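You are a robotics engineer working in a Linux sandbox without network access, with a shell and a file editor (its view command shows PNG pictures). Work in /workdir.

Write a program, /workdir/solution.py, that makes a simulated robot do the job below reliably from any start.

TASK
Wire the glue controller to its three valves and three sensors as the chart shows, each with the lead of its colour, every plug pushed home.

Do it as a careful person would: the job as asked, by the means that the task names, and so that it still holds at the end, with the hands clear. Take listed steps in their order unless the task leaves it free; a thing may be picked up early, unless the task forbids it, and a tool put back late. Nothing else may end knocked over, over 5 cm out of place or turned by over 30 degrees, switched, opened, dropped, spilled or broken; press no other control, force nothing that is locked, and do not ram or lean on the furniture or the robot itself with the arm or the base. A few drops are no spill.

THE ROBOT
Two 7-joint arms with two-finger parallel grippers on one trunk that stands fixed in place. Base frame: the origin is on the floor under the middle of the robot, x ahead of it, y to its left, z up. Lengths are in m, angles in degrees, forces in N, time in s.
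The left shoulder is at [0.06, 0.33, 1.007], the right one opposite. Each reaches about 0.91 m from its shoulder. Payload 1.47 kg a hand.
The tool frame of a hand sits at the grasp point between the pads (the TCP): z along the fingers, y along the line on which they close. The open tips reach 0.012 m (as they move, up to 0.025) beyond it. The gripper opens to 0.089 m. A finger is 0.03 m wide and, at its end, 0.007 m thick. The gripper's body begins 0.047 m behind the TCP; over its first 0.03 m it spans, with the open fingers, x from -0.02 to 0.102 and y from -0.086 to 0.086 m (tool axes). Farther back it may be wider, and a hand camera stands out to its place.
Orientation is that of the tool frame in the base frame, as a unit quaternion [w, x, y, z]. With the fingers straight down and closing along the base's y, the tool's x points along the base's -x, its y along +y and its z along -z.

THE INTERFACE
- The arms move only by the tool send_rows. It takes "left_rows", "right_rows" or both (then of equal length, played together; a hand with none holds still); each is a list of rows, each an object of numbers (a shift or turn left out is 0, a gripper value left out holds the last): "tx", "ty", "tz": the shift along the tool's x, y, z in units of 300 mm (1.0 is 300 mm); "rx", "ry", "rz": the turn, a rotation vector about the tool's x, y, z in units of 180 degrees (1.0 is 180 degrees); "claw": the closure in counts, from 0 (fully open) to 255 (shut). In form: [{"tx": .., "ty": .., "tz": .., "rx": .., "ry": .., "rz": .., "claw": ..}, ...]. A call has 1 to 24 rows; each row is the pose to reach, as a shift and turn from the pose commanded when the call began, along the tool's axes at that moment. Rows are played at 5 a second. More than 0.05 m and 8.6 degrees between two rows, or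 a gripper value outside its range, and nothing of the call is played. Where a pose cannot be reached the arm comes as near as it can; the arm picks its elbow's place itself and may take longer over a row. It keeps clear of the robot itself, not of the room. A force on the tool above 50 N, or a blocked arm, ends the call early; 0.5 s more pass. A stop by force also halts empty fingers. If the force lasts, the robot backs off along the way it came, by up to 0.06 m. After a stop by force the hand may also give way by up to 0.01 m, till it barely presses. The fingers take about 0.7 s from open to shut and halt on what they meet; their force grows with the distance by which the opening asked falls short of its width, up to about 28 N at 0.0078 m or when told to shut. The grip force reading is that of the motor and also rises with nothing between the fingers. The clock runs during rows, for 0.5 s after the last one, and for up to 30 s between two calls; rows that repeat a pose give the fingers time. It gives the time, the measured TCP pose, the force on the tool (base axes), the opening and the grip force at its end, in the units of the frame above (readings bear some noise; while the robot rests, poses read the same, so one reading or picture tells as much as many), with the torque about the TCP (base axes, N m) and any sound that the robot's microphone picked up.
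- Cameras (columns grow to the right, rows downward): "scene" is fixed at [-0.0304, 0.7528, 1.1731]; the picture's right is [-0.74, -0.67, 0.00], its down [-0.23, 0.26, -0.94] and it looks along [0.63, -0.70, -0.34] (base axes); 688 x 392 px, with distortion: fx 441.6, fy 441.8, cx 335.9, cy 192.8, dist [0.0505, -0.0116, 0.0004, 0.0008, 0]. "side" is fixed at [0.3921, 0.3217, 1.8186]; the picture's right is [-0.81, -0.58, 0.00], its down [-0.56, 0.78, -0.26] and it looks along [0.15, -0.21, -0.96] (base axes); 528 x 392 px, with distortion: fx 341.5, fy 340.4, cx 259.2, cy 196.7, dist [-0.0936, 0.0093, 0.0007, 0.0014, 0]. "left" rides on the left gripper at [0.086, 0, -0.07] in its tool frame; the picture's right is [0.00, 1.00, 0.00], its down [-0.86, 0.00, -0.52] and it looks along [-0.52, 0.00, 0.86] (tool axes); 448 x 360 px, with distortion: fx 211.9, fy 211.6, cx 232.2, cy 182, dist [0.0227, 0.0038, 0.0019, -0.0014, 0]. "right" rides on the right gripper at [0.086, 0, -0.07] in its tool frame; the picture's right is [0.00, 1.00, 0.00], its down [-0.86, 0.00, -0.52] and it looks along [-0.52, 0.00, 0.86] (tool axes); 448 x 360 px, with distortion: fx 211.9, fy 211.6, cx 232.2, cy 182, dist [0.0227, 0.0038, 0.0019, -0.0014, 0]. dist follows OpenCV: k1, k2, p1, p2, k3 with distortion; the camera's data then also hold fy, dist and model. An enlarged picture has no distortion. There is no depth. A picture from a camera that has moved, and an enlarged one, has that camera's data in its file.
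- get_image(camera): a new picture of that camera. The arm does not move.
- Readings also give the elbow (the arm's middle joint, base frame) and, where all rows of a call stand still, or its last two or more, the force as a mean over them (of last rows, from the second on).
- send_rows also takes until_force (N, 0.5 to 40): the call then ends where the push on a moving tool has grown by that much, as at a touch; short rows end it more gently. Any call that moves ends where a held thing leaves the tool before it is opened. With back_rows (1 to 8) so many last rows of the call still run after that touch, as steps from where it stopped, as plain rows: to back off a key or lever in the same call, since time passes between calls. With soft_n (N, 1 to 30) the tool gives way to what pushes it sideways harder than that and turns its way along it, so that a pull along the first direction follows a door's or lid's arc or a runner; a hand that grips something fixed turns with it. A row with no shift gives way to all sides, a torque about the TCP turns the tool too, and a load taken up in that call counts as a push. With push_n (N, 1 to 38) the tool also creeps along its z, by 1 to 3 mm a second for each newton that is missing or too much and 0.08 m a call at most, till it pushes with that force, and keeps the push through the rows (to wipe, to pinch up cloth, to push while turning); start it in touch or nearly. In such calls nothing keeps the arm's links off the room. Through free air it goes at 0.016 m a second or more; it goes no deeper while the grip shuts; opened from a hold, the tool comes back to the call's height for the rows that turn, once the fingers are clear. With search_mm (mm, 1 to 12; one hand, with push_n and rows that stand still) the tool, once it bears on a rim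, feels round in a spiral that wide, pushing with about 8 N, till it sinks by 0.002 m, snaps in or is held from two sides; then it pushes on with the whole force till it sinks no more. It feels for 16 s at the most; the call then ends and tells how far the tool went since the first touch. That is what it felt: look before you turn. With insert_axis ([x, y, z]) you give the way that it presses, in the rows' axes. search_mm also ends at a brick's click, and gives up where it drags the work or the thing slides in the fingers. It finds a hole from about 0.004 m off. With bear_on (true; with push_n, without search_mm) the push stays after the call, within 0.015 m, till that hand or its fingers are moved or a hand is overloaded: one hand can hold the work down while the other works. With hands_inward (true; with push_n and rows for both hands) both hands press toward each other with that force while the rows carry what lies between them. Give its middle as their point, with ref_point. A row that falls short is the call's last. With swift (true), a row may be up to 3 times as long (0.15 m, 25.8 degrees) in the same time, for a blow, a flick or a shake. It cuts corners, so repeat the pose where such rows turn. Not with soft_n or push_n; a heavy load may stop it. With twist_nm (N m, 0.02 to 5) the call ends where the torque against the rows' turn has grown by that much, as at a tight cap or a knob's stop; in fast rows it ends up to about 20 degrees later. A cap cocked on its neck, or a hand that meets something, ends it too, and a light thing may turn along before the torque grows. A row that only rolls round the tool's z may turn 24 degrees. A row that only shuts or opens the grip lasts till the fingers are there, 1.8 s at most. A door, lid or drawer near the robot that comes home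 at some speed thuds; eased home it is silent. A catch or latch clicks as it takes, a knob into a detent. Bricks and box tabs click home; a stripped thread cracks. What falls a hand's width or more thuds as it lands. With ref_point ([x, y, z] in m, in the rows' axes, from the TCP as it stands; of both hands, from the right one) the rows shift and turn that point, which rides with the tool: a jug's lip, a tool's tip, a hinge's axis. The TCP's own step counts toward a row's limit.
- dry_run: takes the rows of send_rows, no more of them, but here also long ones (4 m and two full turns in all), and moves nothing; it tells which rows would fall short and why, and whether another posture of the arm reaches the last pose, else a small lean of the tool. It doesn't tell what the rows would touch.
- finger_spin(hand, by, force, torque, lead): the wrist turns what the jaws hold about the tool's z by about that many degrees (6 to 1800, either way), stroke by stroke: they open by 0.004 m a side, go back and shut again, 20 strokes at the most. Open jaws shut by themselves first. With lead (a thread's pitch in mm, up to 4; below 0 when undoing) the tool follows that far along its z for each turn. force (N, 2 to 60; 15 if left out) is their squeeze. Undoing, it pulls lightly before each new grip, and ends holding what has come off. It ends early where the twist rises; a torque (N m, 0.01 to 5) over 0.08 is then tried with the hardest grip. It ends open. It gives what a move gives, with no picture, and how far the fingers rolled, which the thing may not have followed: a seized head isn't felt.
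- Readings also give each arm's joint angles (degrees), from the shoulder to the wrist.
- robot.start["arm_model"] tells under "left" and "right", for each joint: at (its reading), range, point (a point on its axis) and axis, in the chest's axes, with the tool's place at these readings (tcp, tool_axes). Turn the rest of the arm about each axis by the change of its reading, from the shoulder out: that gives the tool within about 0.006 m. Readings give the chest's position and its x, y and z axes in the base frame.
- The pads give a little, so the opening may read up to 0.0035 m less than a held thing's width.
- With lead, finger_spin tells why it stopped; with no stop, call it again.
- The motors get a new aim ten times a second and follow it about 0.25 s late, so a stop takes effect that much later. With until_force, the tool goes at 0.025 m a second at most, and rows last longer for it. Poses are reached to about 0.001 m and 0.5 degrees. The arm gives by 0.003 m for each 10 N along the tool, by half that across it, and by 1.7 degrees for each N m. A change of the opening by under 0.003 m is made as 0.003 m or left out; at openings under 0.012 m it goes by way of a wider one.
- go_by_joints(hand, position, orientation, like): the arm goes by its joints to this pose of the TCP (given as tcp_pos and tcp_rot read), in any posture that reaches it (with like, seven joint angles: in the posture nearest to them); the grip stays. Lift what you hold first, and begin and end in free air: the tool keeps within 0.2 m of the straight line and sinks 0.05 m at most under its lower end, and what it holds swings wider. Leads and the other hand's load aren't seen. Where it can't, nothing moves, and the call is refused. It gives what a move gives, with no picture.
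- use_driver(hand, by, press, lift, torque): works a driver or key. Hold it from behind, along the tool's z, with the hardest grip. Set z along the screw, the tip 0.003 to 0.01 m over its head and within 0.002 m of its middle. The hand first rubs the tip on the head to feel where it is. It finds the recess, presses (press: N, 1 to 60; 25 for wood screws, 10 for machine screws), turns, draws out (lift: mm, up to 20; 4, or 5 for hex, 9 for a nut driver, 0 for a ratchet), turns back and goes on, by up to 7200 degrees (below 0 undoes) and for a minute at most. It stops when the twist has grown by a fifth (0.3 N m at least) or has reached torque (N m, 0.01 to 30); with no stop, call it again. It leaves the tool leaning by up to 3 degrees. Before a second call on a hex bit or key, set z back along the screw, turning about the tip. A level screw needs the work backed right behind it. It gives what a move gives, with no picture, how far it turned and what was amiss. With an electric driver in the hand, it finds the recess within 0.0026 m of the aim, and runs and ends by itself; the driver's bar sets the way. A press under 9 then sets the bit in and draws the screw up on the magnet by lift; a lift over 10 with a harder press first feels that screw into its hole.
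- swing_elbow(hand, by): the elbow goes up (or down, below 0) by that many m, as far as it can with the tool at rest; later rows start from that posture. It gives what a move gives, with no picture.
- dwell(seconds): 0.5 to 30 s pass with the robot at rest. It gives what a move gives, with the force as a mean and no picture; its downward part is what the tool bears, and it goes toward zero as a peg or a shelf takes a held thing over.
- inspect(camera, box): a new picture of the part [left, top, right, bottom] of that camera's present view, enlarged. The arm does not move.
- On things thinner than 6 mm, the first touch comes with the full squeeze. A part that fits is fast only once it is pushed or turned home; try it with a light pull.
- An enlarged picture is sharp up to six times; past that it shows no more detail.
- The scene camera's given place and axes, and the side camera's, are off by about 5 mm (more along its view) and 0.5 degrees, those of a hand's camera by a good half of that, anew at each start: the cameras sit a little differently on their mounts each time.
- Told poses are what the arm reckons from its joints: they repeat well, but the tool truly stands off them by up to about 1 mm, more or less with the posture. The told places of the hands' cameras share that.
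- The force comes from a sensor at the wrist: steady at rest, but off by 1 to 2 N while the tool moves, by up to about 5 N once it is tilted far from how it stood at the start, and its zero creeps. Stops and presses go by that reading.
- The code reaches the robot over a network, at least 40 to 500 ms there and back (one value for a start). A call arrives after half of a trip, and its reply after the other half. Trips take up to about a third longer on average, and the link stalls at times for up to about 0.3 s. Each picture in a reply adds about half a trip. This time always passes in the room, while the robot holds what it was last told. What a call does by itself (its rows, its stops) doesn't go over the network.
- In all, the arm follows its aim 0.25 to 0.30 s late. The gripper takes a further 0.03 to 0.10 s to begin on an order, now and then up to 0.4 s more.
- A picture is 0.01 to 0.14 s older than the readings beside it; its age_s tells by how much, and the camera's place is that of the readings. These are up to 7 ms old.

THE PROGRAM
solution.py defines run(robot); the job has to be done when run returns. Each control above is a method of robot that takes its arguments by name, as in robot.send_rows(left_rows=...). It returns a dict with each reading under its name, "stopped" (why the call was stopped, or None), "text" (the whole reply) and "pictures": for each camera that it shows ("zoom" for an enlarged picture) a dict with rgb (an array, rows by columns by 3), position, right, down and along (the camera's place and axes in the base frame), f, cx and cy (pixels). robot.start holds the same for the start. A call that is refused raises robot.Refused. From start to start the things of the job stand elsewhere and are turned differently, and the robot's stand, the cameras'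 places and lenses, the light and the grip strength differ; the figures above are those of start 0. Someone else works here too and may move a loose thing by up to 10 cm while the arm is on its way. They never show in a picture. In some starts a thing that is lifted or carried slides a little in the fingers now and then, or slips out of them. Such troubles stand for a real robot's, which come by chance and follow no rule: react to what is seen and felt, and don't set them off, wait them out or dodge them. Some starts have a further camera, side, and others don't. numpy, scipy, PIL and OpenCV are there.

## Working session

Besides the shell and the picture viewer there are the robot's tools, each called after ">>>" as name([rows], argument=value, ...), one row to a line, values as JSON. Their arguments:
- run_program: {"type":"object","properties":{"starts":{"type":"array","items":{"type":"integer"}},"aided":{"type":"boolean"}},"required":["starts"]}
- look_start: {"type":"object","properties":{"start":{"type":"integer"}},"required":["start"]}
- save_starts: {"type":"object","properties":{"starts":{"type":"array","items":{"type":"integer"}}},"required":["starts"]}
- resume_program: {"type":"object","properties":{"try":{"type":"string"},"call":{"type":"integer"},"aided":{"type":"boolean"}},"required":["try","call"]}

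Start 0 reads:
clock: 0.0
left_tcp_pos: [0.3842, 0.2579, 1.0735]
left_tcp_rot: [0.001, 0.0, 1.0, -0.001]
left_force: [0.0, 0.0, 0.0]
left_torque: [0.0, 0.0, 0.0]
left_grip_width: 0.0888
left_gripper_force: 0.0
left_joint angles: [75.3, -44.3, -42.0, 124.5, -27.8, 91.1, -138.1]
left_elbow: [0.0491, 0.5102, 1.2441]
right_tcp_pos: [0.3759, -0.1108, 1.1154]
right_tcp_rot: [0.0, 0.001, 1.0, 0.001]
right_force: [0.0, 0.0, 0.0]
right_torque: [0.0, 0.0, 0.0]
right_grip_width: 0.0888
right_gripper_force: 0.1
right_joint angles: [52.7, -18.1, -14.5, 110.3, -4.4, 87.2, -140.9]
right_elbow: [0.044, -0.372, 1.301]
chest position: [0.0, -0.0002, 1.0069]
chest axes: [[1.0, -0.0002, 0.0], [0.0002, 1.0, 0.0], [0.0, 0.0, 1.0]]
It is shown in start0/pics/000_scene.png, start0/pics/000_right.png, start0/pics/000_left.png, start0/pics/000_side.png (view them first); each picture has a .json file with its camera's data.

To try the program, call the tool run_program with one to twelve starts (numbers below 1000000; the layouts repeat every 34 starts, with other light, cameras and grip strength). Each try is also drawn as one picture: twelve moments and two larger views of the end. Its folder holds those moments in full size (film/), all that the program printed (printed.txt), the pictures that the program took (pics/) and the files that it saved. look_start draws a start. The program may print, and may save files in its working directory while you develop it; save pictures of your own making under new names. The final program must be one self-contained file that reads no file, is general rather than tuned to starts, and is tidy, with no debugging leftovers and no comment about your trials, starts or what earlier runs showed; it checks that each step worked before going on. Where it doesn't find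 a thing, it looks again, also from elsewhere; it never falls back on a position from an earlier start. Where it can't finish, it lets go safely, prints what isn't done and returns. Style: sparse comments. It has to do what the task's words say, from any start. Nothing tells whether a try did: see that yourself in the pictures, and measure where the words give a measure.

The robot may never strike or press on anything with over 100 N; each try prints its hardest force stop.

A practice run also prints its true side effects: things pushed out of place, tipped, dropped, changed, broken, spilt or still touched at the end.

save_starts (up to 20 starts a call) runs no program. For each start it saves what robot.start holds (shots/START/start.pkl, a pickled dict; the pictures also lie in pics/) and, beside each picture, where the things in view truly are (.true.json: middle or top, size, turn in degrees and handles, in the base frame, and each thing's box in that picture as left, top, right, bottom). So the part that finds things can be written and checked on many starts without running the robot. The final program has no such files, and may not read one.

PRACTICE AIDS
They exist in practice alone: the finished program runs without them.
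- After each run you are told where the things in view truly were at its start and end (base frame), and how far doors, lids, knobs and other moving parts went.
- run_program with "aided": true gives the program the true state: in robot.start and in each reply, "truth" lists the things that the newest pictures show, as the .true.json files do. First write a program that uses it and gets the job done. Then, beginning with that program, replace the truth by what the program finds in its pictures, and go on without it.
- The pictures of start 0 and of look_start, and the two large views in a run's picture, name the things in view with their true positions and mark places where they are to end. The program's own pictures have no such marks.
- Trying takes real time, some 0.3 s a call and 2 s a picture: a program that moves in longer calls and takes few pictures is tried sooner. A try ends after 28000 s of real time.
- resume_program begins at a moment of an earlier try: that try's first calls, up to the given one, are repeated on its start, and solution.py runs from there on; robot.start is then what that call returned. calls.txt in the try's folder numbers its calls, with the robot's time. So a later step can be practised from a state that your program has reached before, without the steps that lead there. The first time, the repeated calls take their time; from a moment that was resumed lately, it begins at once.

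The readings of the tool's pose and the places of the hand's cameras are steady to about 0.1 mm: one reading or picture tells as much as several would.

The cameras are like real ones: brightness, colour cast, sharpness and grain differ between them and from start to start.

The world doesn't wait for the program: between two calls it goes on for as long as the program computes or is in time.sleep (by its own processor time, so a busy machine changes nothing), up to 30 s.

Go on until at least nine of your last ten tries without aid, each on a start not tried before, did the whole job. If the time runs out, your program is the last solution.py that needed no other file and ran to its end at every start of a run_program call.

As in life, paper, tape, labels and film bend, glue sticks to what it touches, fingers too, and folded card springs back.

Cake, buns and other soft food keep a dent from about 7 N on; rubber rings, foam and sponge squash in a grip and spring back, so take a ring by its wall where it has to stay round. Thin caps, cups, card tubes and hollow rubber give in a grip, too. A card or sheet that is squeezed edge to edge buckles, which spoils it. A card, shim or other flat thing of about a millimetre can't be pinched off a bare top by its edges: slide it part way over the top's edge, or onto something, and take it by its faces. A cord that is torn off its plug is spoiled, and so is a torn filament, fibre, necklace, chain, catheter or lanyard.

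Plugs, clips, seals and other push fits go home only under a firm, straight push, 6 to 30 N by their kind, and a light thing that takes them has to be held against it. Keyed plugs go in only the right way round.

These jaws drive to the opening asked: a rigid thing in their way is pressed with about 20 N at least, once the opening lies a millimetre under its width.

```bash
cd /workdir; ls -la . start0 start0/pics; cat start0/pics/*.json; nproc; free -g
```

```text
.:
total 16
drwxr-xr-x  4 agent agent 4096 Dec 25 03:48 .
drwxr-xr-x 22 root  root  4096 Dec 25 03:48 ..
drwxr-xr-x  2 agent agent 4096 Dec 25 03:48 pics
drwxr-xr-x  3 agent agent 4096 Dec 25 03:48 start0

start0:
total 12
drwxr-xr-x 3 agent agent 4096 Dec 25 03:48 .
drwxr-xr-x 4 agent agent 4096 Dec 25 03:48 ..
drwxr-xr-x 2 agent agent 4096 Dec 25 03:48 pics

start0/pics:
total 1176
drwxr-xr-x 2 agent agent   4096 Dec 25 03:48 .
drwxr-xr-x 3 agent agent   4096 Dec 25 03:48 ..
-rw-r--r-- 1 agent agent    274 Jan  1  1970 000_left.json
-rw-r--r-- 1 agent agent 259120 Jan  1  1970 000_left.png
-rw-r--r-- 1 agent agent    271 Jan  1  1970 000_right.json
-rw-r--r-- 1 agent agent 221416 Jan  1  1970 000_right.png
-rw-r--r-- 1 agent agent    278 Jan  1  1970 000_scene.json
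-rw-r--r-- 1 agent agent 370378 Jan  1  1970 000_scene.png
-rw-r--r-- 1 agent agent    277 Jan  1  1970 000_side.json
-rw-r--r-- 1 agent agent 318182 Jan  1  1970 000_side.png
{"position": [0.2969, 0.2585, 1.1412], "right": [-0.0004, 1.0, -0.002], "down": [0.8555, 0.0014, 0.5179], "along": [0.5179, -0.0014, -0.8555], "f": 211.9, "cx": 232.2, "cy": 182.0, "fy": 211.6, "dist": [0.0227, 0.0038, 0.0019, -0.0014, 0], "model": "radial", "age_s": 0.034}{"position": [0.2892, -0.1119, 1.1856], "right": [0.001, 1.0, 0.0011], "down": [0.8566, -0.0015, 0.516], "along": [0.516, 0.0005, -0.8566], "f": 211.9, "cx": 232.2, "cy": 182.0, "fy": 211.6, "dist": [0.0227, 0.0038, 0.0019, -0.0014, 0], "model": "radial", "age_s": 0.033}{"position": [-0.0304, 0.7528, 1.1731], "right": [-0.7416, -0.6709, 0.0], "down": [-0.2311, 0.2554, -0.9388], "along": [0.6298, -0.6962, -0.3444], "f": 441.6, "cx": 335.9, "cy": 192.8, "fy": 441.8, "dist": [0.0505, -0.0116, 0.0004, 0.0008, 0], "model": "radial", "age_s": 0.043}{"position": [0.3921, 0.3217, 1.8186], "right": [-0.8123, -0.5833, 0.0], "down": [-0.5626, 0.7834, -0.2642], "along": [0.1541, -0.2146, -0.9645], "f": 341.5, "cx": 259.2, "cy": 196.7, "fy": 340.4, "dist": [-0.0936, 0.0093, 0.0007, 0.0014, 0], "model": "radial", "age_s": 0.024}2
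               total        used        free      shared  buff/cache   available
Mem:               3           0           3           0           0           3
Swap:              0           0           0
```

View /workdir/start0/pics/000_scene.png

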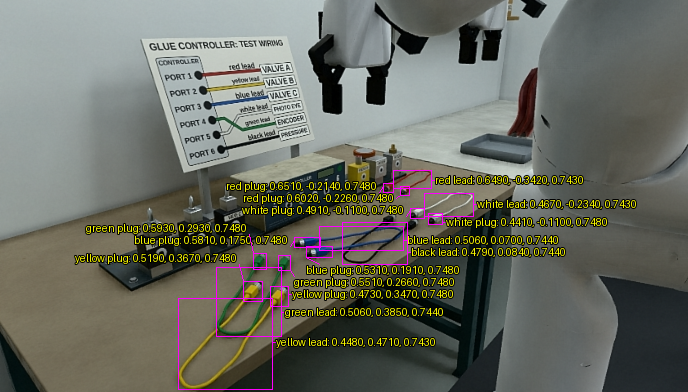

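View /workdir/start0/pics/000_right.png

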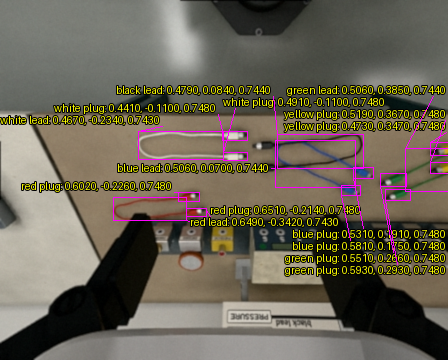

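View /workdir/start0/pics/000_left.png

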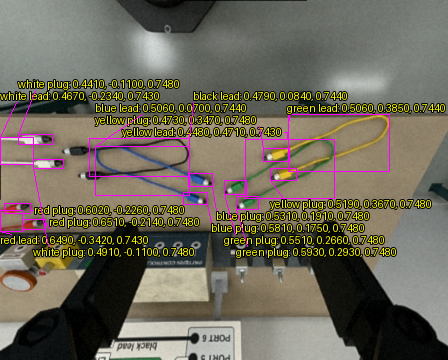

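View /workdir/start0/pics/000_side.png

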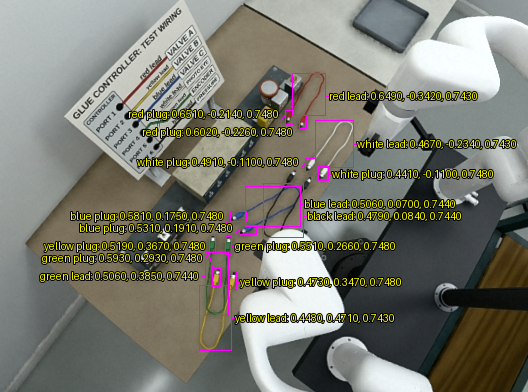

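>>> save_starts(starts=[0,1,2,3,4,5,6,7,8,9,10,11,12,13,14,15,16,17,18,19])

```text
shots/0: start.pkl, pics/000_scene.true.json, pics/000_right.true.json, pics/000_left.true.json, pics/000_side.true.json
shots/1: start.pkl, pics/000_scene.true.json, pics/000_right.true.json, pics/000_left.true.json, pics/000_side.true.json
shots/2: start.pkl, pics/000_scene.true.json, pics/000_right.true.json, pics/000_left.true.json, pics/000_side.true.json
shots/3: start.pkl, pics/000_scene.true.json, pics/000_right.true.json, pics/000_left.true.json, pics/000_side.true.json
shots/4: start.pkl, pics/000_scene.true.json, pics/000_right.true.json, pics/000_left.true.json, pics/000_side.true.json
shots/5: start.pkl, pics/000_scene.true.json, pics/000_right.true.json, pics/000_left.true.json, pics/000_side.true.json
shots/6: start.pkl, pics/000_scene.true.json, pics/000_right.true.json, pics/000_left.true.json, pics/000_side.true.json
shots/7: start.pkl, pics/000_scene.true.json, pics/000_right.true.json, pics/000_left.true.json, pics/000_side.true.json
shots/8: start.pkl, pics/000_scene.true.json, pics/000_right.true.json, pics/000_left.true.json, pics/000_side.true.json
shots/9: start.pkl, pics/000_scene.true.json, pics/000_right.true.json, pics/000_left.true.json, pics/000_side.true.json
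shots/10: start.pkl, pics/000_scene.true.json, pics/000_right.true.json, pics/000_left.true.json, pics/000_side.true.json
shots/11: start.pkl, pics/000_scene.true.json, pics/000_right.true.json, pics/000_left.true.json, pics/000_side.true.json
shots/12: start.pkl, pics/000_scene.true.json, pics/000_right.true.json, pics/000_left.true.json, pics/000_side.true.json
shots/13: start.pkl, pics/000_scene.true.json, pics/000_right.true.json, pics/000_left.true.json, pics/000_side.true.json
shots/14: start.pkl, pics/000_scene.true.json, pics/000_right.true.json, pics/000_left.true.json, pics/000_side.true.json
shots/15: start.pkl, pics/000_scene.true.json, pics/000_right.true.json, pics/000_left.true.json, pics/000_side.true.json
shots/16: start.pkl, pics/000_scene.true.json, pics/000_right.true.json, pics/000_left.true.json, pics/000_side.true.json
shots/17: start.pkl, pics/000_scene.true.json, pics/000_right.true.json, pics/000_left.true.json, pics/000_side.true.json
shots/18: start.pkl, pics/000_scene.true.json, pics/000_right.true.json, pics/000_left.true.json, pics/000_side.true.json
shots/19: start.pkl, pics/000_scene.true.json, pics/000_right.true.json, pics/000_left.true.json, pics/000_side.true.json
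```

>>> look_start(start=1)

```text
clock: 0.0
left_tcp_pos: [0.4139, 0.2078, 1.0478]
left_tcp_rot: [0.001, 0.001, 1.0, 0.0]
left_force: [0.0, 0.0, 0.0]
left_torque: [0.0, 0.0, 0.0]
left_grip_width: 0.0887
left_gripper_force: 0.1
left_joint angles: [37.9, -21.4, -15.8, 124.0, -5.9, 76.6, -155.6]
left_elbow: [0.022, 0.3779, 1.2981]
right_tcp_pos: [0.3643, -0.1435, 1.0978]
right_tcp_rot: [0.0, 0.0, 1.0, 0.0]
right_force: [0.0, 0.0, 0.0]
right_torque: [0.0, 0.0, 0.0]
right_grip_width: 0.0887
right_gripper_force: 0.1
right_joint angles: [58.2, -25.1, -20.4, 117.9, -8.5, 85.9, -139.9]
right_elbow: [0.0329, -0.4071, 1.2931]
chest position: [0.0001, -0.0002, 1.0068]
chest axes: [[1.0, -0.0002, 0.0], [0.0002, 1.0, 0.0], [0.0, 0.0, 1.0]]
pictures: runs/002_start1/pics/000_scene.png, runs/002_start1/pics/000_right.png, runs/002_start1/pics/000_left.png, runs/002_start1/pics/000_side.png
```

```bash
cd /workdir; ls shots/0 shots/0/pics; cat shots/0/pics/000_scene.true.json; echo; cat shots/0/pics/000_side.true.json; python3 -c "
import pickle
d=pickle.load(open('shots/0/start.pkl','rb'))
for k,v in d.items():
    if k=='pictures':
        for c,p in v.items(): print(c,{a:(b.shape if hasattr(b,'shape') and b.ndim==3 else b) for a,b in p.items()})
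    else: print(k,repr(v))
"; python3 -V; pip list 2>/dev/null
```

```text
shots/0:
pics
start.pkl

shots/0/pics:
000_left.json
000_left.png
000_left.true.json
000_right.json
000_right.png
000_right.true.json
000_scene.json
000_scene.png
000_scene.true.json
000_side.json
000_side.png
000_side.true.json
{"time_s": 0.0, "things": [{"name": "red lead", "centre": [0.649, -0.342, 0.743], "corners": [[0.677, -0.424, 0.742], [0.657, -0.239, 0.748], [0.608, -0.25, 0.748], [0.645, -0.429, 0.742]], "top_z": 0.748, "box": [393, 170, 431, 188]}, {"name": "red plug", "centre": [0.602, -0.226, 0.748], "size": [0.015, 0.015, 0.054], "yaw": -74.0, "tilt": 90, "foot_top_z": [0.74, 0.755], "box": [400, 186, 409, 195]}, {"name": "red plug", "centre": [0.651, -0.214, 0.748], "size": [0.015, 0.015, 0.054], "yaw": -70.0, "tilt": 90, "foot_top_z": [0.74, 0.755], "box": [383, 183, 393, 192]}, {"name": "yellow lead", "centre": [0.448, 0.471, 0.743], "corners": [[0.509, 0.39, 0.748], [0.436, 0.549, 0.742], [0.402, 0.54, 0.742], [0.464, 0.37, 0.748]], "top_z": 0.748, "box": [178, 298, 272, 389]}, {"name": "yellow plug", "centre": [0.473, 0.347, 0.748], "size": [0.015, 0.015, 0.054], "yaw": -73.0, "tilt": 90, "foot_top_z": [0.74, 0.755], "box": [270, 286, 288, 306]}, {"name": "yellow plug", "centre": [0.519, 0.367, 0.748], "size": [0.015, 0.015, 0.054], "yaw": -70.0, "tilt": 90, "foot_top_z": [0.74, 0.755], "box": [243, 281, 262, 301]}, {"name": "blue lead", "centre": [0.506, 0.07, 0.744], "corners": [[0.571, 0.153, 0.748], [0.52, 0.169, 0.749], [0.461, 0.0, 0.742], [0.492, -0.013, 0.742]], "top_z": 0.749, "box": [319, 226, 403, 250]}, {"name": "blue plug", "centre": [0.531, 0.191, 0.748], "size": [0.015, 0.015, 0.054], "yaw": -85.0, "tilt": 88, "foot_top_z": [0.739, 0.757], "box": [306, 246, 332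, 257]}, {"name": "blue plug", "centre": [0.581, 0.175, 0.748], "size": [0.015, 0.015, 0.054], "yaw": -114.0, "tilt": 90, "foot_top_z": [0.74, 0.755], "box": [294, 237, 320, 247]}, {"name": "white lead", "centre": [0.467, -0.234, 0.743], "corners": [[0.486, -0.317, 0.742], [0.491, -0.135, 0.748], [0.441, -0.135, 0.748], [0.455, -0.32, 0.742]], "top_z": 0.748, "box": [424, 193, 473, 216]}, {"name": "white plug", "centre": [0.441, -0.11, 0.748], "size": [0.015, 0.015, 0.054], "yaw": -84.0, "tilt": 90, "foot_top_z": [0.74, 0.755], "box": [428, 213, 442, 224]}, {"name": "white plug", "centre": [0.491, -0.11, 0.748], "size": [0.015, 0.015, 0.054], "yaw": -89.0, "tilt": 90, "foot_top_z": [0.74, 0.755], "box": [410, 208, 424, 218]}, {"name": "green lead", "centre": [0.506, 0.385, 0.744], "corners": [[0.58, 0.315, 0.748], [0.481, 0.461, 0.747], [0.445, 0.44, 0.744], [0.538, 0.288, 0.748]], "top_z": 0.748, "box": [216, 267, 281, 336]}, {"name": "green plug", "centre": [0.551, 0.266, 0.748], "size": [0.015, 0.015, 0.054], "yaw": -109.0, "tilt": 90, "foot_top_z": [0.74, 0.755], "box": [278, 255, 290, 270]}, {"name": "green plug", "centre": [0.593, 0.293, 0.748], "size": [0.015, 0.015, 0.054], "yaw": -138.0, "tilt": 90, "foot_top_z": [0.74, 0.755], "box": [253, 253, 266, 269]}, {"name": "black lead", "centre": [0.479, 0.084, 0.744], "corners": [[0.518, -0.009, 0.749], [0.488, 0.164, 0.742], [0.447, 0.159, 0.742], [0.462, -0.019, 0.749]], "top_z": 0.749, "box": [342, 222, 407, 264]}]}
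{"time_s": 0.0, "things": [{"name": "red lead", "centre": [0.649, -0.342, 0.743], "corners": [[0.677, -0.424, 0.742], [0.657, -0.239, 0.748], [0.608, -0.25, 0.748], [0.645, -0.429, 0.742]], "top_z": 0.748, "box": [292, 73, 325, 115]}, {"name": "red plug", "centre": [0.602, -0.226, 0.748], "size": [0.015, 0.015, 0.054], "yaw": -74.0, "tilt": 90, "foot_top_z": [0.74, 0.755], "box": [299, 115, 306, 128]}, {"name": "red plug", "centre": [0.651, -0.214, 0.748], "size": [0.015, 0.015, 0.054], "yaw": -70.0, "tilt": 90, "foot_top_z": [0.74, 0.755], "box": [285, 110, 293, 124]}, {"name": "yellow lead", "centre": [0.448, 0.471, 0.743], "corners": [[0.509, 0.39, 0.748], [0.436, 0.549, 0.742], [0.402, 0.54, 0.742], [0.464, 0.37, 0.748]], "top_z": 0.748, "box": [199, 285, 231, 350]}, {"name": "yellow plug", "centre": [0.473, 0.347, 0.748], "size": [0.015, 0.015, 0.054], "yaw": -73.0, "tilt": 90, "foot_top_z": [0.74, 0.755], "box": [229, 271, 236, 289]}, {"name": "yellow plug", "centre": [0.519, 0.367, 0.748], "size": [0.015, 0.015, 0.054], "yaw": -70.0, "tilt": 90, "foot_top_z": [0.74, 0.755], "box": [212, 268, 220, 286]}, {"name": "blue lead", "centre": [0.506, 0.07, 0.744], "corners": [[0.571, 0.153, 0.748], [0.52, 0.169, 0.749], [0.461, 0.0, 0.742], [0.492, -0.013, 0.742]], "top_z": 0.749, "box": [245, 186, 300, 226]}, {"name": "blue plug", "centre": [0.531, 0.191, 0.748], "size": [0.015, 0.015, 0.054], "yaw": -85.0, "tilt": 88, "foot_top_z": [0.739, 0.757], "box": [239, 225, 256, 234]}, {"name": "blue plug", "centre": [0.581, 0.175, 0.748], "size": [0.015, 0.015, 0.054], "yaw": -114.0, "tilt": 90, "foot_top_z": [0.74, 0.755], "box": [230, 211, 246, 221]}, {"name": "white lead", "centre": [0.467, -0.234, 0.743], "corners": [[0.486, -0.317, 0.742], [0.491, -0.135, 0.748], [0.441, -0.135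, 0.748], [0.455, -0.32, 0.742]], "top_z": 0.748, "box": [315, 120, 353, 167]}, {"name": "white plug", "centre": [0.441, -0.11, 0.748], "size": [0.015, 0.015, 0.054], "yaw": -84.0, "tilt": 90, "foot_top_z": [0.74, 0.755], "box": [318, 166, 328, 180]}, {"name": "white plug", "centre": [0.491, -0.11, 0.748], "size": [0.015, 0.015, 0.054], "yaw": -89.0, "tilt": 90, "foot_top_z": [0.74, 0.755], "box": [305, 158, 315, 171]}, {"name": "green lead", "centre": [0.506, 0.385, 0.744], "corners": [[0.58, 0.315, 0.748], [0.481, 0.461, 0.747], [0.445, 0.44, 0.744], [0.538, 0.288, 0.748]], "top_z": 0.748, "box": [205, 252, 228, 315]}, {"name": "green plug", "centre": [0.551, 0.266, 0.748], "size": [0.015, 0.015, 0.054], "yaw": -109.0, "tilt": 90, "foot_top_z": [0.74, 0.755], "box": [225, 236, 231, 254]}, {"name": "green plug", "centre": [0.593, 0.293, 0.748], "size": [0.015, 0.015, 0.054], "yaw": -138.0, "tilt": 90, "foot_top_z": [0.74, 0.755], "box": [209, 235, 215, 252]}, {"name": "black lead", "centre": [0.479, 0.084, 0.744], "corners": [[0.518, -0.009, 0.749], [0.488, 0.164, 0.742], [0.447, 0.159, 0.742], [0.462, -0.019, 0.749]], "top_z": 0.749, "box": [263, 183, 303, 237]}]}stopped None
text 'clock: 0.0\nleft_tcp_pos: [0.3842, 0.2579, 1.0735]\nleft_tcp_rot: [0.001, 0.0, 1.0, -0.001]\nleft_force: [0.0, 0.0, 0.0]\nleft_torque: [0.0, 0.0, 0.0]\nleft_grip_width: 0.0888\nleft_gripper_force: 0.0\nleft_joint angles: [75.3, -44.3, -42.0, 124.5, -27.8, 91.1, -138.1]\nleft_elbow: [0.0491, 0.5102, 1.2441]\nright_tcp_pos: [0.3759, -0.1108, 1.1154]\nright_tcp_rot: [0.0, 0.001, 1.0, 0.001]\nright_force: [0.0, 0.0, 0.0]\nright_torque: [0.0, 0.0, 0.0]\nright_grip_width: 0.0888\nright_gripper_force: 0.1\nright_joint angles: [52.7, -18.1, -14.5, 110.3, -4.4, 87.2, -140.9]\nright_elbow: [0.044, -0.372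, 1.301]\nchest position: [0.0, -0.0002, 1.0069]\nchest axes: [[1.0, -0.0002, 0.0], [0.0002, 1.0, 0.0], [0.0, 0.0, 1.0]]'
clock 0.0
left_tcp_pos [0.3842, 0.2579, 1.0735]
left_tcp_rot [0.001, 0.0, 1.0, -0.001]
left_force [0.0, 0.0, 0.0]
left_torque [0.0, 0.0, 0.0]
left_grip_width 0.0888
left_gripper_force 0.0
left_joint angles [75.3, -44.3, -42.0, 124.5, -27.8, 91.1, -138.1]
left_elbow [0.0491, 0.5102, 1.2441]
right_tcp_pos [0.3759, -0.1108, 1.1154]
right_tcp_rot [0.0, 0.001, 1.0, 0.001]
right_force [0.0, 0.0, 0.0]
right_torque [0.0, 0.0, 0.0]
right_grip_width 0.0888
right_gripper_force 0.1
right_joint angles [52.7, -18.1, -14.5, 110.3, -4.4, 87.2, -140.9]
right_elbow [0.044, -0.372, 1.301]
chest position [0.0, -0.0002, 1.0069]
chest axes [[1.0, -0.0002, 0.0], [0.0002, 1.0, 0.0], [0.0, 0.0, 1.0]]
scene {'position': array([-0.0304,  0.7528,  1.1731]), 'right': array([-0.7416, -0.6709,  0.    ]), 'down': array([-0.2311,  0.2554, -0.9388]), 'along': array([ 0.6298, -0.6962, -0.3444]), 'f': 441.6, 'cx': 335.9, 'cy': 192.8, 'fy': 441.8, 'dist': array([ 0.0505, -0.0116,  0.0004,  0.0008,  0.    ]), 'model': 'radial', 'age_s': 0.043, 'rgb': (392, 688, 3)}
right {'position': array([ 0.2892, -0.1119,  1.1856]), 'right': array([0.001 , 1.    , 0.0011]), 'down': array([ 0.8566, -0.0015,  0.516 ]), 'along': array([ 5.160e-01,  5.000e-04, -8.566e-01]), 'f': 211.9, 'cx': 232.2, 'cy': 182.0, 'fy': 211.6, 'dist': array([ 0.0227,  0.0038,  0.0019, -0.0014,  0.    ]), 'model': 'radial', 'age_s': 0.033, 'rgb': (360, 448, 3)}
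left {'position': array([0.2969, 0.2585, 1.1412]), 'right': array([-4.e-04,  1.e+00, -2.e-03]), 'down': array([0.8555, 0.0014, 0.5179]), 'along': array([ 0.5179, -0.0014, -0.8555]), 'f': 211.9, 'cx': 232.2, 'cy': 182.0, 'fy': 211.6, 'dist': array([ 0.0227,  0.0038,  0.0019, -0.0014,  0.    ]), 'model': 'radial', 'age_s': 0.034, 'rgb': (360, 448, 3)}
side {'position': array([0.3921, 0.3217, 1.8186]), 'right': array([-0.8123, -0.5833,  0.    ]), 'down': array([-0.5626,  0.7834, -0.2642]), 'along': array([ 0.1541, -0.2146, -0.9645]), 'f': 341.5, 'cx': 259.2, 'cy': 196.7, 'fy': 340.4, 'dist': array([-0.0936,  0.0093,  0.0007,  0.0014,  0.    ]), 'model': 'radial', 'age_s': 0.024, 'rgb': (392, 528, 3)}
arm_model {'left': {'at': [75.34, -44.25, -41.97, 124.52, -27.81, 91.11, -138.08], 'range': [[-175.0, 175.0], [-116.0, 118.0], [-175.0, 175.0], [-3.0, 181.0], [-175.0, 175.0], [-95.0, 178.0], [-175.0, 175.0]], 'point': [[0.06, 0.33, 0.0], [0.06, 0.33, 0.0], [0.0082, 0.5278, 0.2099], [0.0493, 0.5096, 0.2371], [0.3272, 0.3089, 0.313], [0.3272, 0.3089, 0.313], [0.3839, 0.258, 0.2162]], 'axis': [[0.0, 0.0, -1.0], [0.9674, 0.2531, 0.0], [0.1766, -0.6751, -0.7163], [0.5981, 0.6516, -0.4666], [-0.7442, 0.6676, -0.0217], [0.6678, 0.7444, -0.0002], [-0.0016, 0.0016, 1.0]], 'slides': [False, False, False, False, False, False, False], 'tcp': [0.3842, 0.2577, 0.0664], 'tool_axes': [[-1.0, -0.0005, -0.0016], [-0.0005, 1.0, -0.0016], [0.0016, -0.0016, -1.0]]}, 'right': {'at': [52.7, -18.13, -14.54, 110.32, -4.43, 87.24, -140.88], 'range': [[-175.0, 175.0], [-116.0, 118.0], [-175.0, 175.0], [-3.0, 181.0], [-175.0, 175.0], [-95.0, 178.0], [-175.0, 175.0]], 'point': [[0.06, -0.33, 0.0], [0.06, -0.33, 0.0], [0.0047, -0.4025, 0.2784], [0.0445, -0.3721, 0.2943], [0.3168, -0.1589, 0.3552], [0.3168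, -0.1589, 0.3552], [0.3758, -0.1109, 0.2582]], 'axis': [[0.0, 0.0, 1.0], [-0.7955, 0.6059, 0.0], [-0.1886, -0.2476, 0.9503], [-0.6255, 0.7763, 0.0781], [0.7755, 0.6296, -0.0474], [-0.6303, 0.7764, 0.001], [-0.0001, 0.0012, -1.0]], 'slides': [False, False, False, False, False, False, False], 'tcp': [0.3757, -0.1107, 0.1085], 'tool_axes': [[-1.0, 0.0009, 0.0001], [0.0009, 1.0, 0.0012], [-0.0001, 0.0012, -1.0]]}}
Python 3.13.15
```

```bash
cd /workdir; python3 -c "
from PIL import Image
import numpy as np
for k in range(5):
    ims=[Image.open(f'shots/{s}/pics/000_scene.png').convert('RGB') for s in range(4*k,4*k+4)]
    print([i.size for i in ims])
    W=Image.new('RGB',(688*2,392*2))
    for i,im in enumerate(ims): W.paste(im,((i%2)*688,(i//2)*392))
    W.save(f'pics/m{k}.png')
"
```

```text
[(688, 392), (688, 392), (688, 392), (688, 392)]
[(688, 392), (688, 392), (688, 392), (688, 392)]
[(688, 392), (688, 392), (688, 392), (688, 392)]
[(688, 392), (688, 392), (688, 392), (688, 392)]
[(688, 392), (688, 392), (688, 392), (688, 392)]
```

View /workdir/pics/m0.png

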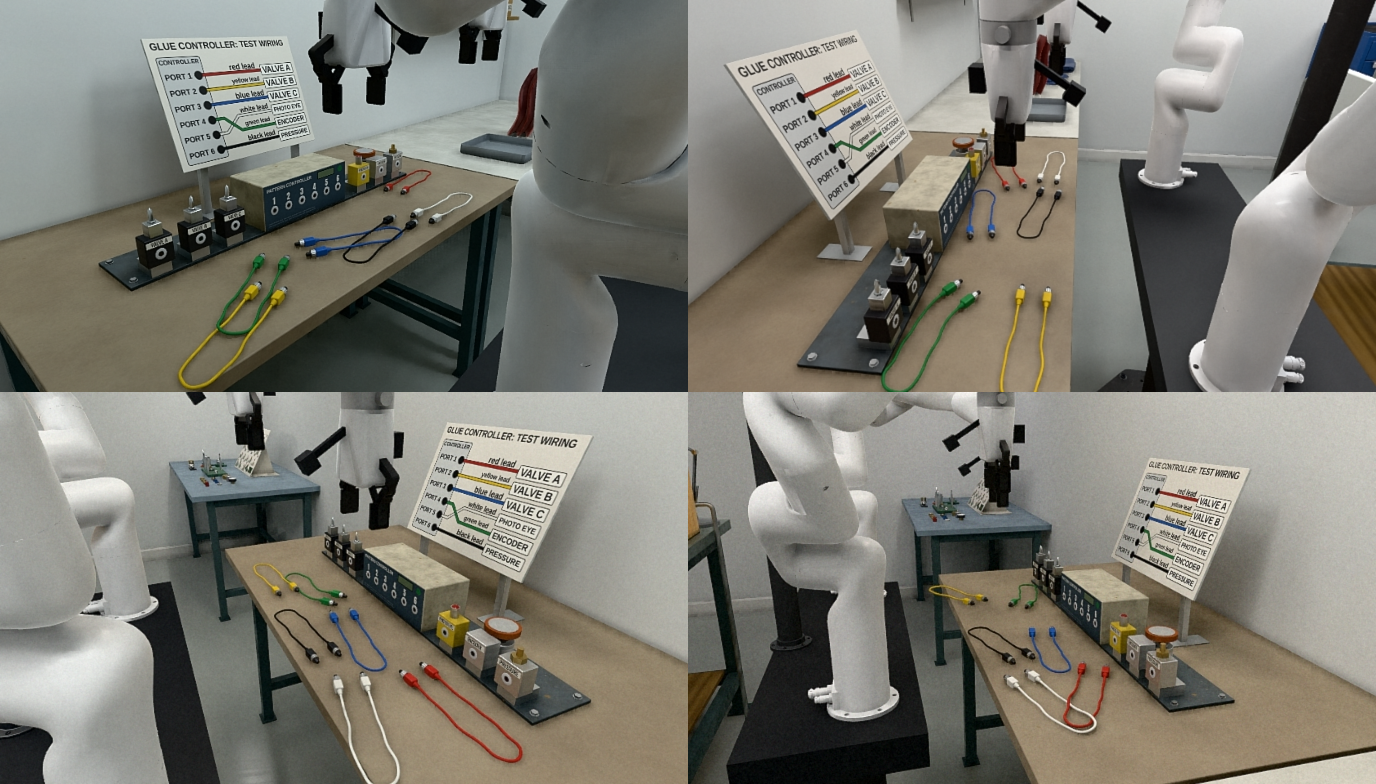

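View /workdir/pics/m1.png

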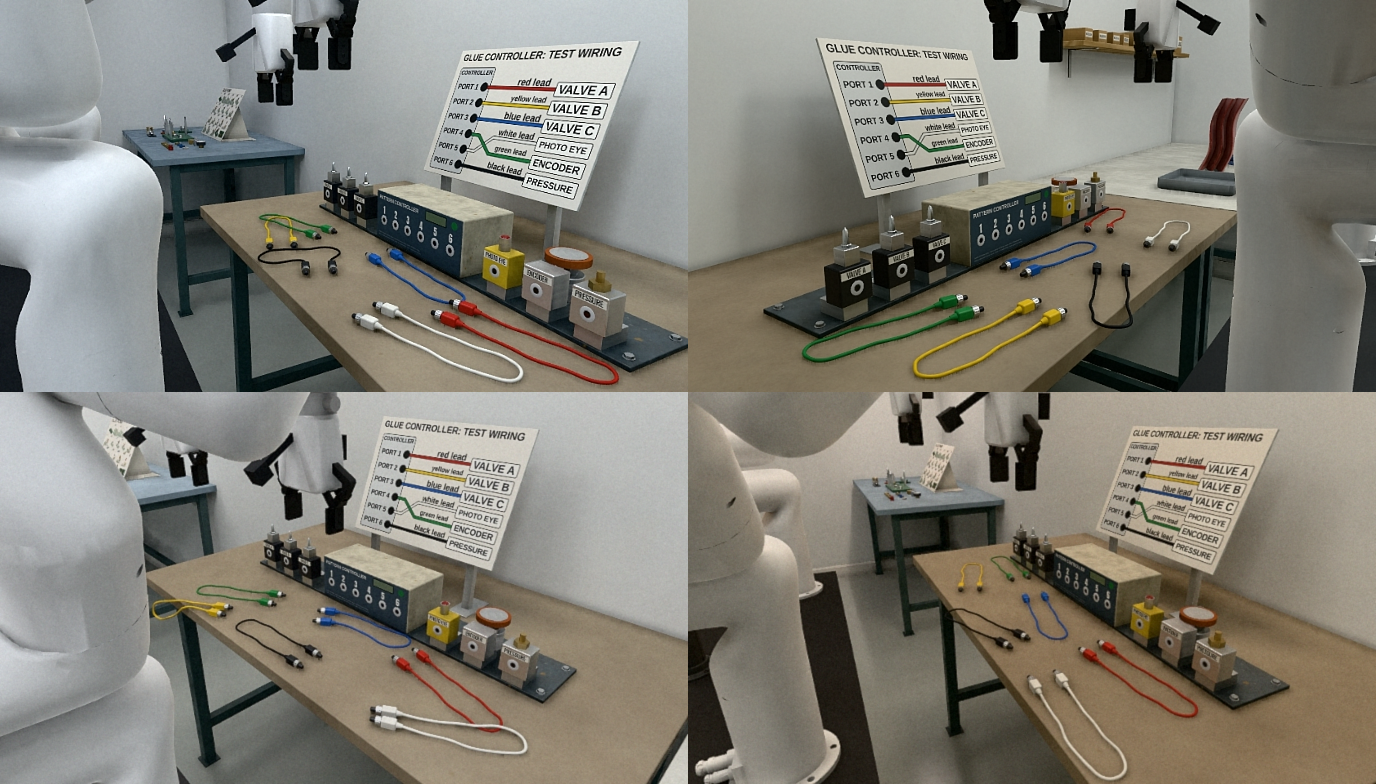

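View /workdir/pics/m2.png

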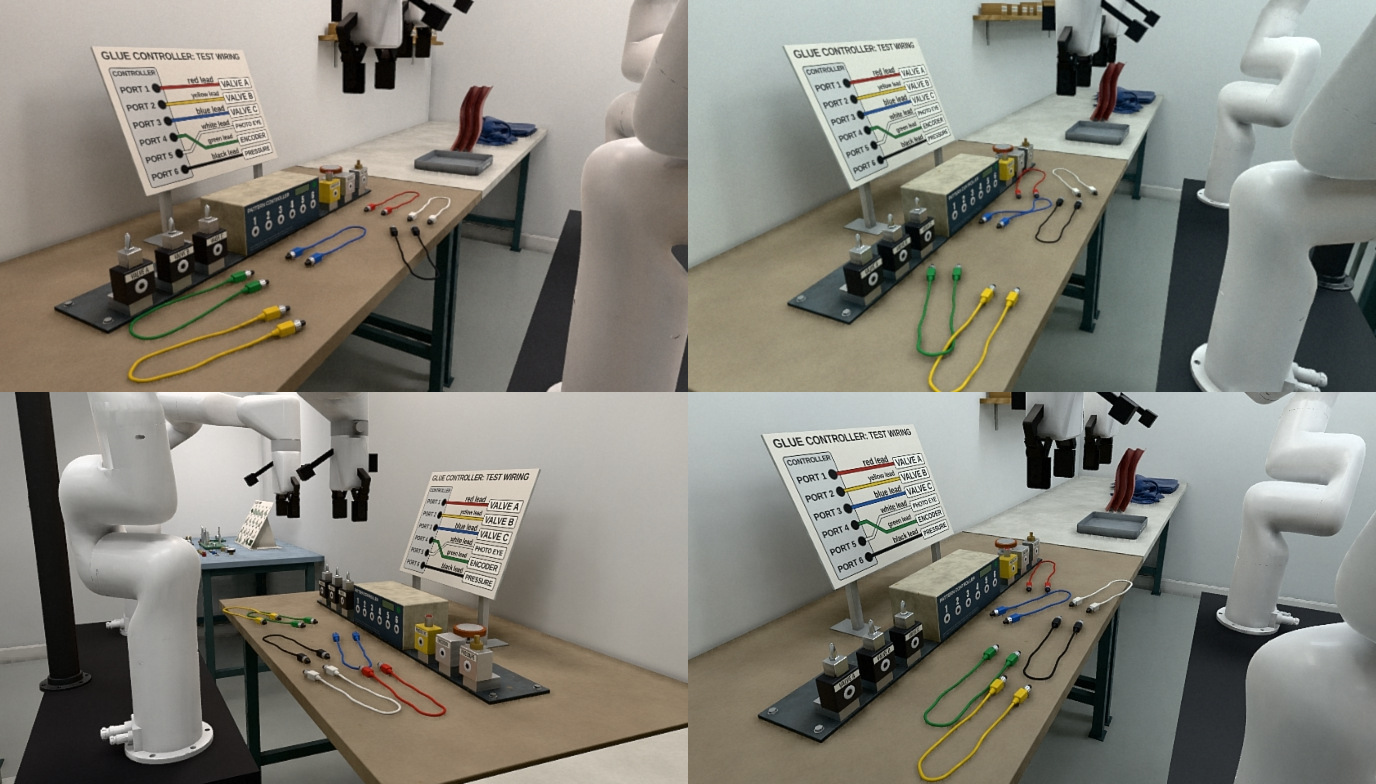

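>>> save_starts(starts=[20,21,22,23,24,25,26,27,28,29,30,31,32,33,34,35])

```text
shots/20: start.pkl, pics/000_scene.true.json, pics/000_right.true.json, pics/000_left.true.json, pics/000_side.true.json
shots/21: start.pkl, pics/000_scene.true.json, pics/000_right.true.json, pics/000_left.true.json, pics/000_side.true.json
shots/22: start.pkl, pics/000_scene.true.json, pics/000_right.true.json, pics/000_left.true.json, pics/000_side.true.json
shots/23: start.pkl, pics/000_scene.true.json, pics/000_right.true.json, pics/000_left.true.json, pics/000_side.true.json
shots/24: start.pkl, pics/000_scene.true.json, pics/000_right.true.json, pics/000_left.true.json, pics/000_side.true.json
shots/25: start.pkl, pics/000_scene.true.json, pics/000_right.true.json, pics/000_left.true.json, pics/000_side.true.json
shots/26: start.pkl, pics/000_scene.true.json, pics/000_right.true.json, pics/000_left.true.json, pics/000_side.true.json
shots/27: start.pkl, pics/000_scene.true.json, pics/000_right.true.json, pics/000_left.true.json, pics/000_side.true.json
shots/28: start.pkl, pics/000_scene.true.json, pics/000_right.true.json, pics/000_left.true.json, pics/000_side.true.json
shots/29: start.pkl, pics/000_scene.true.json, pics/000_right.true.json, pics/000_left.true.json, pics/000_side.true.json
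shots/30: start.pkl, pics/000_scene.true.json, pics/000_right.true.json, pics/000_left.true.json, pics/000_side.true.json
shots/31: start.pkl, pics/000_scene.true.json, pics/000_right.true.json, pics/000_left.true.json, pics/000_side.true.json
shots/32: start.pkl, pics/000_scene.true.json, pics/000_right.true.json, pics/000_left.true.json, pics/000_side.true.json
shots/33: start.pkl, pics/000_scene.true.json, pics/000_right.true.json, pics/000_left.true.json, pics/000_side.true.json
shots/34: start.pkl, pics/000_scene.true.json, pics/000_right.true.json, pics/000_left.true.json, pics/000_side.true.json
shots/35: start.pkl, pics/000_scene.true.json, pics/000_right.true.json, pics/000_left.true.json, pics/000_side.true.json
```

```bash
cd /workdir; python3 -c "
from PIL import Image
import numpy as np
for k in range(2):
    W=Image.new('RGB',(688*3,392*4))
    for i,s in enumerate(range(12+12*k,24+12*k)): W.paste(Image.open(f'shots/{s}/pics/000_scene.png').convert('RGB'),((i%3)*688,(i//3)*392))
    W.save(f'pics/n{k}.png')
"; python3 -c "
import cv2,scipy,numpy,PIL; print(cv2.__version__,scipy.__version__,numpy.__version__,PIL.__version__)
import importlib
for m in ['torch','sklearn','matplotlib','skimage','numba','mujoco']:
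    print(m, importlib.util.find_spec(m) is not None)"; which gcc g++ cc
```

```text
4.12.0 1.16.1 2.3.5 12.3.0
torch False
sklearn False
matplotlib False
skimage False
numba False
mujoco Truewhich: no gcc in (/usr/local/sbin:/usr/local/bin:/usr/sbin:/usr/bin:/sbin:/bin)
which: no g++ in (/usr/local/sbin:/usr/local/bin:/usr/sbin:/usr/bin:/sbin:/bin)
which: no cc in (/usr/local/sbin:/usr/local/bin:/usr/sbin:/usr/bin:/sbin:/bin)
```

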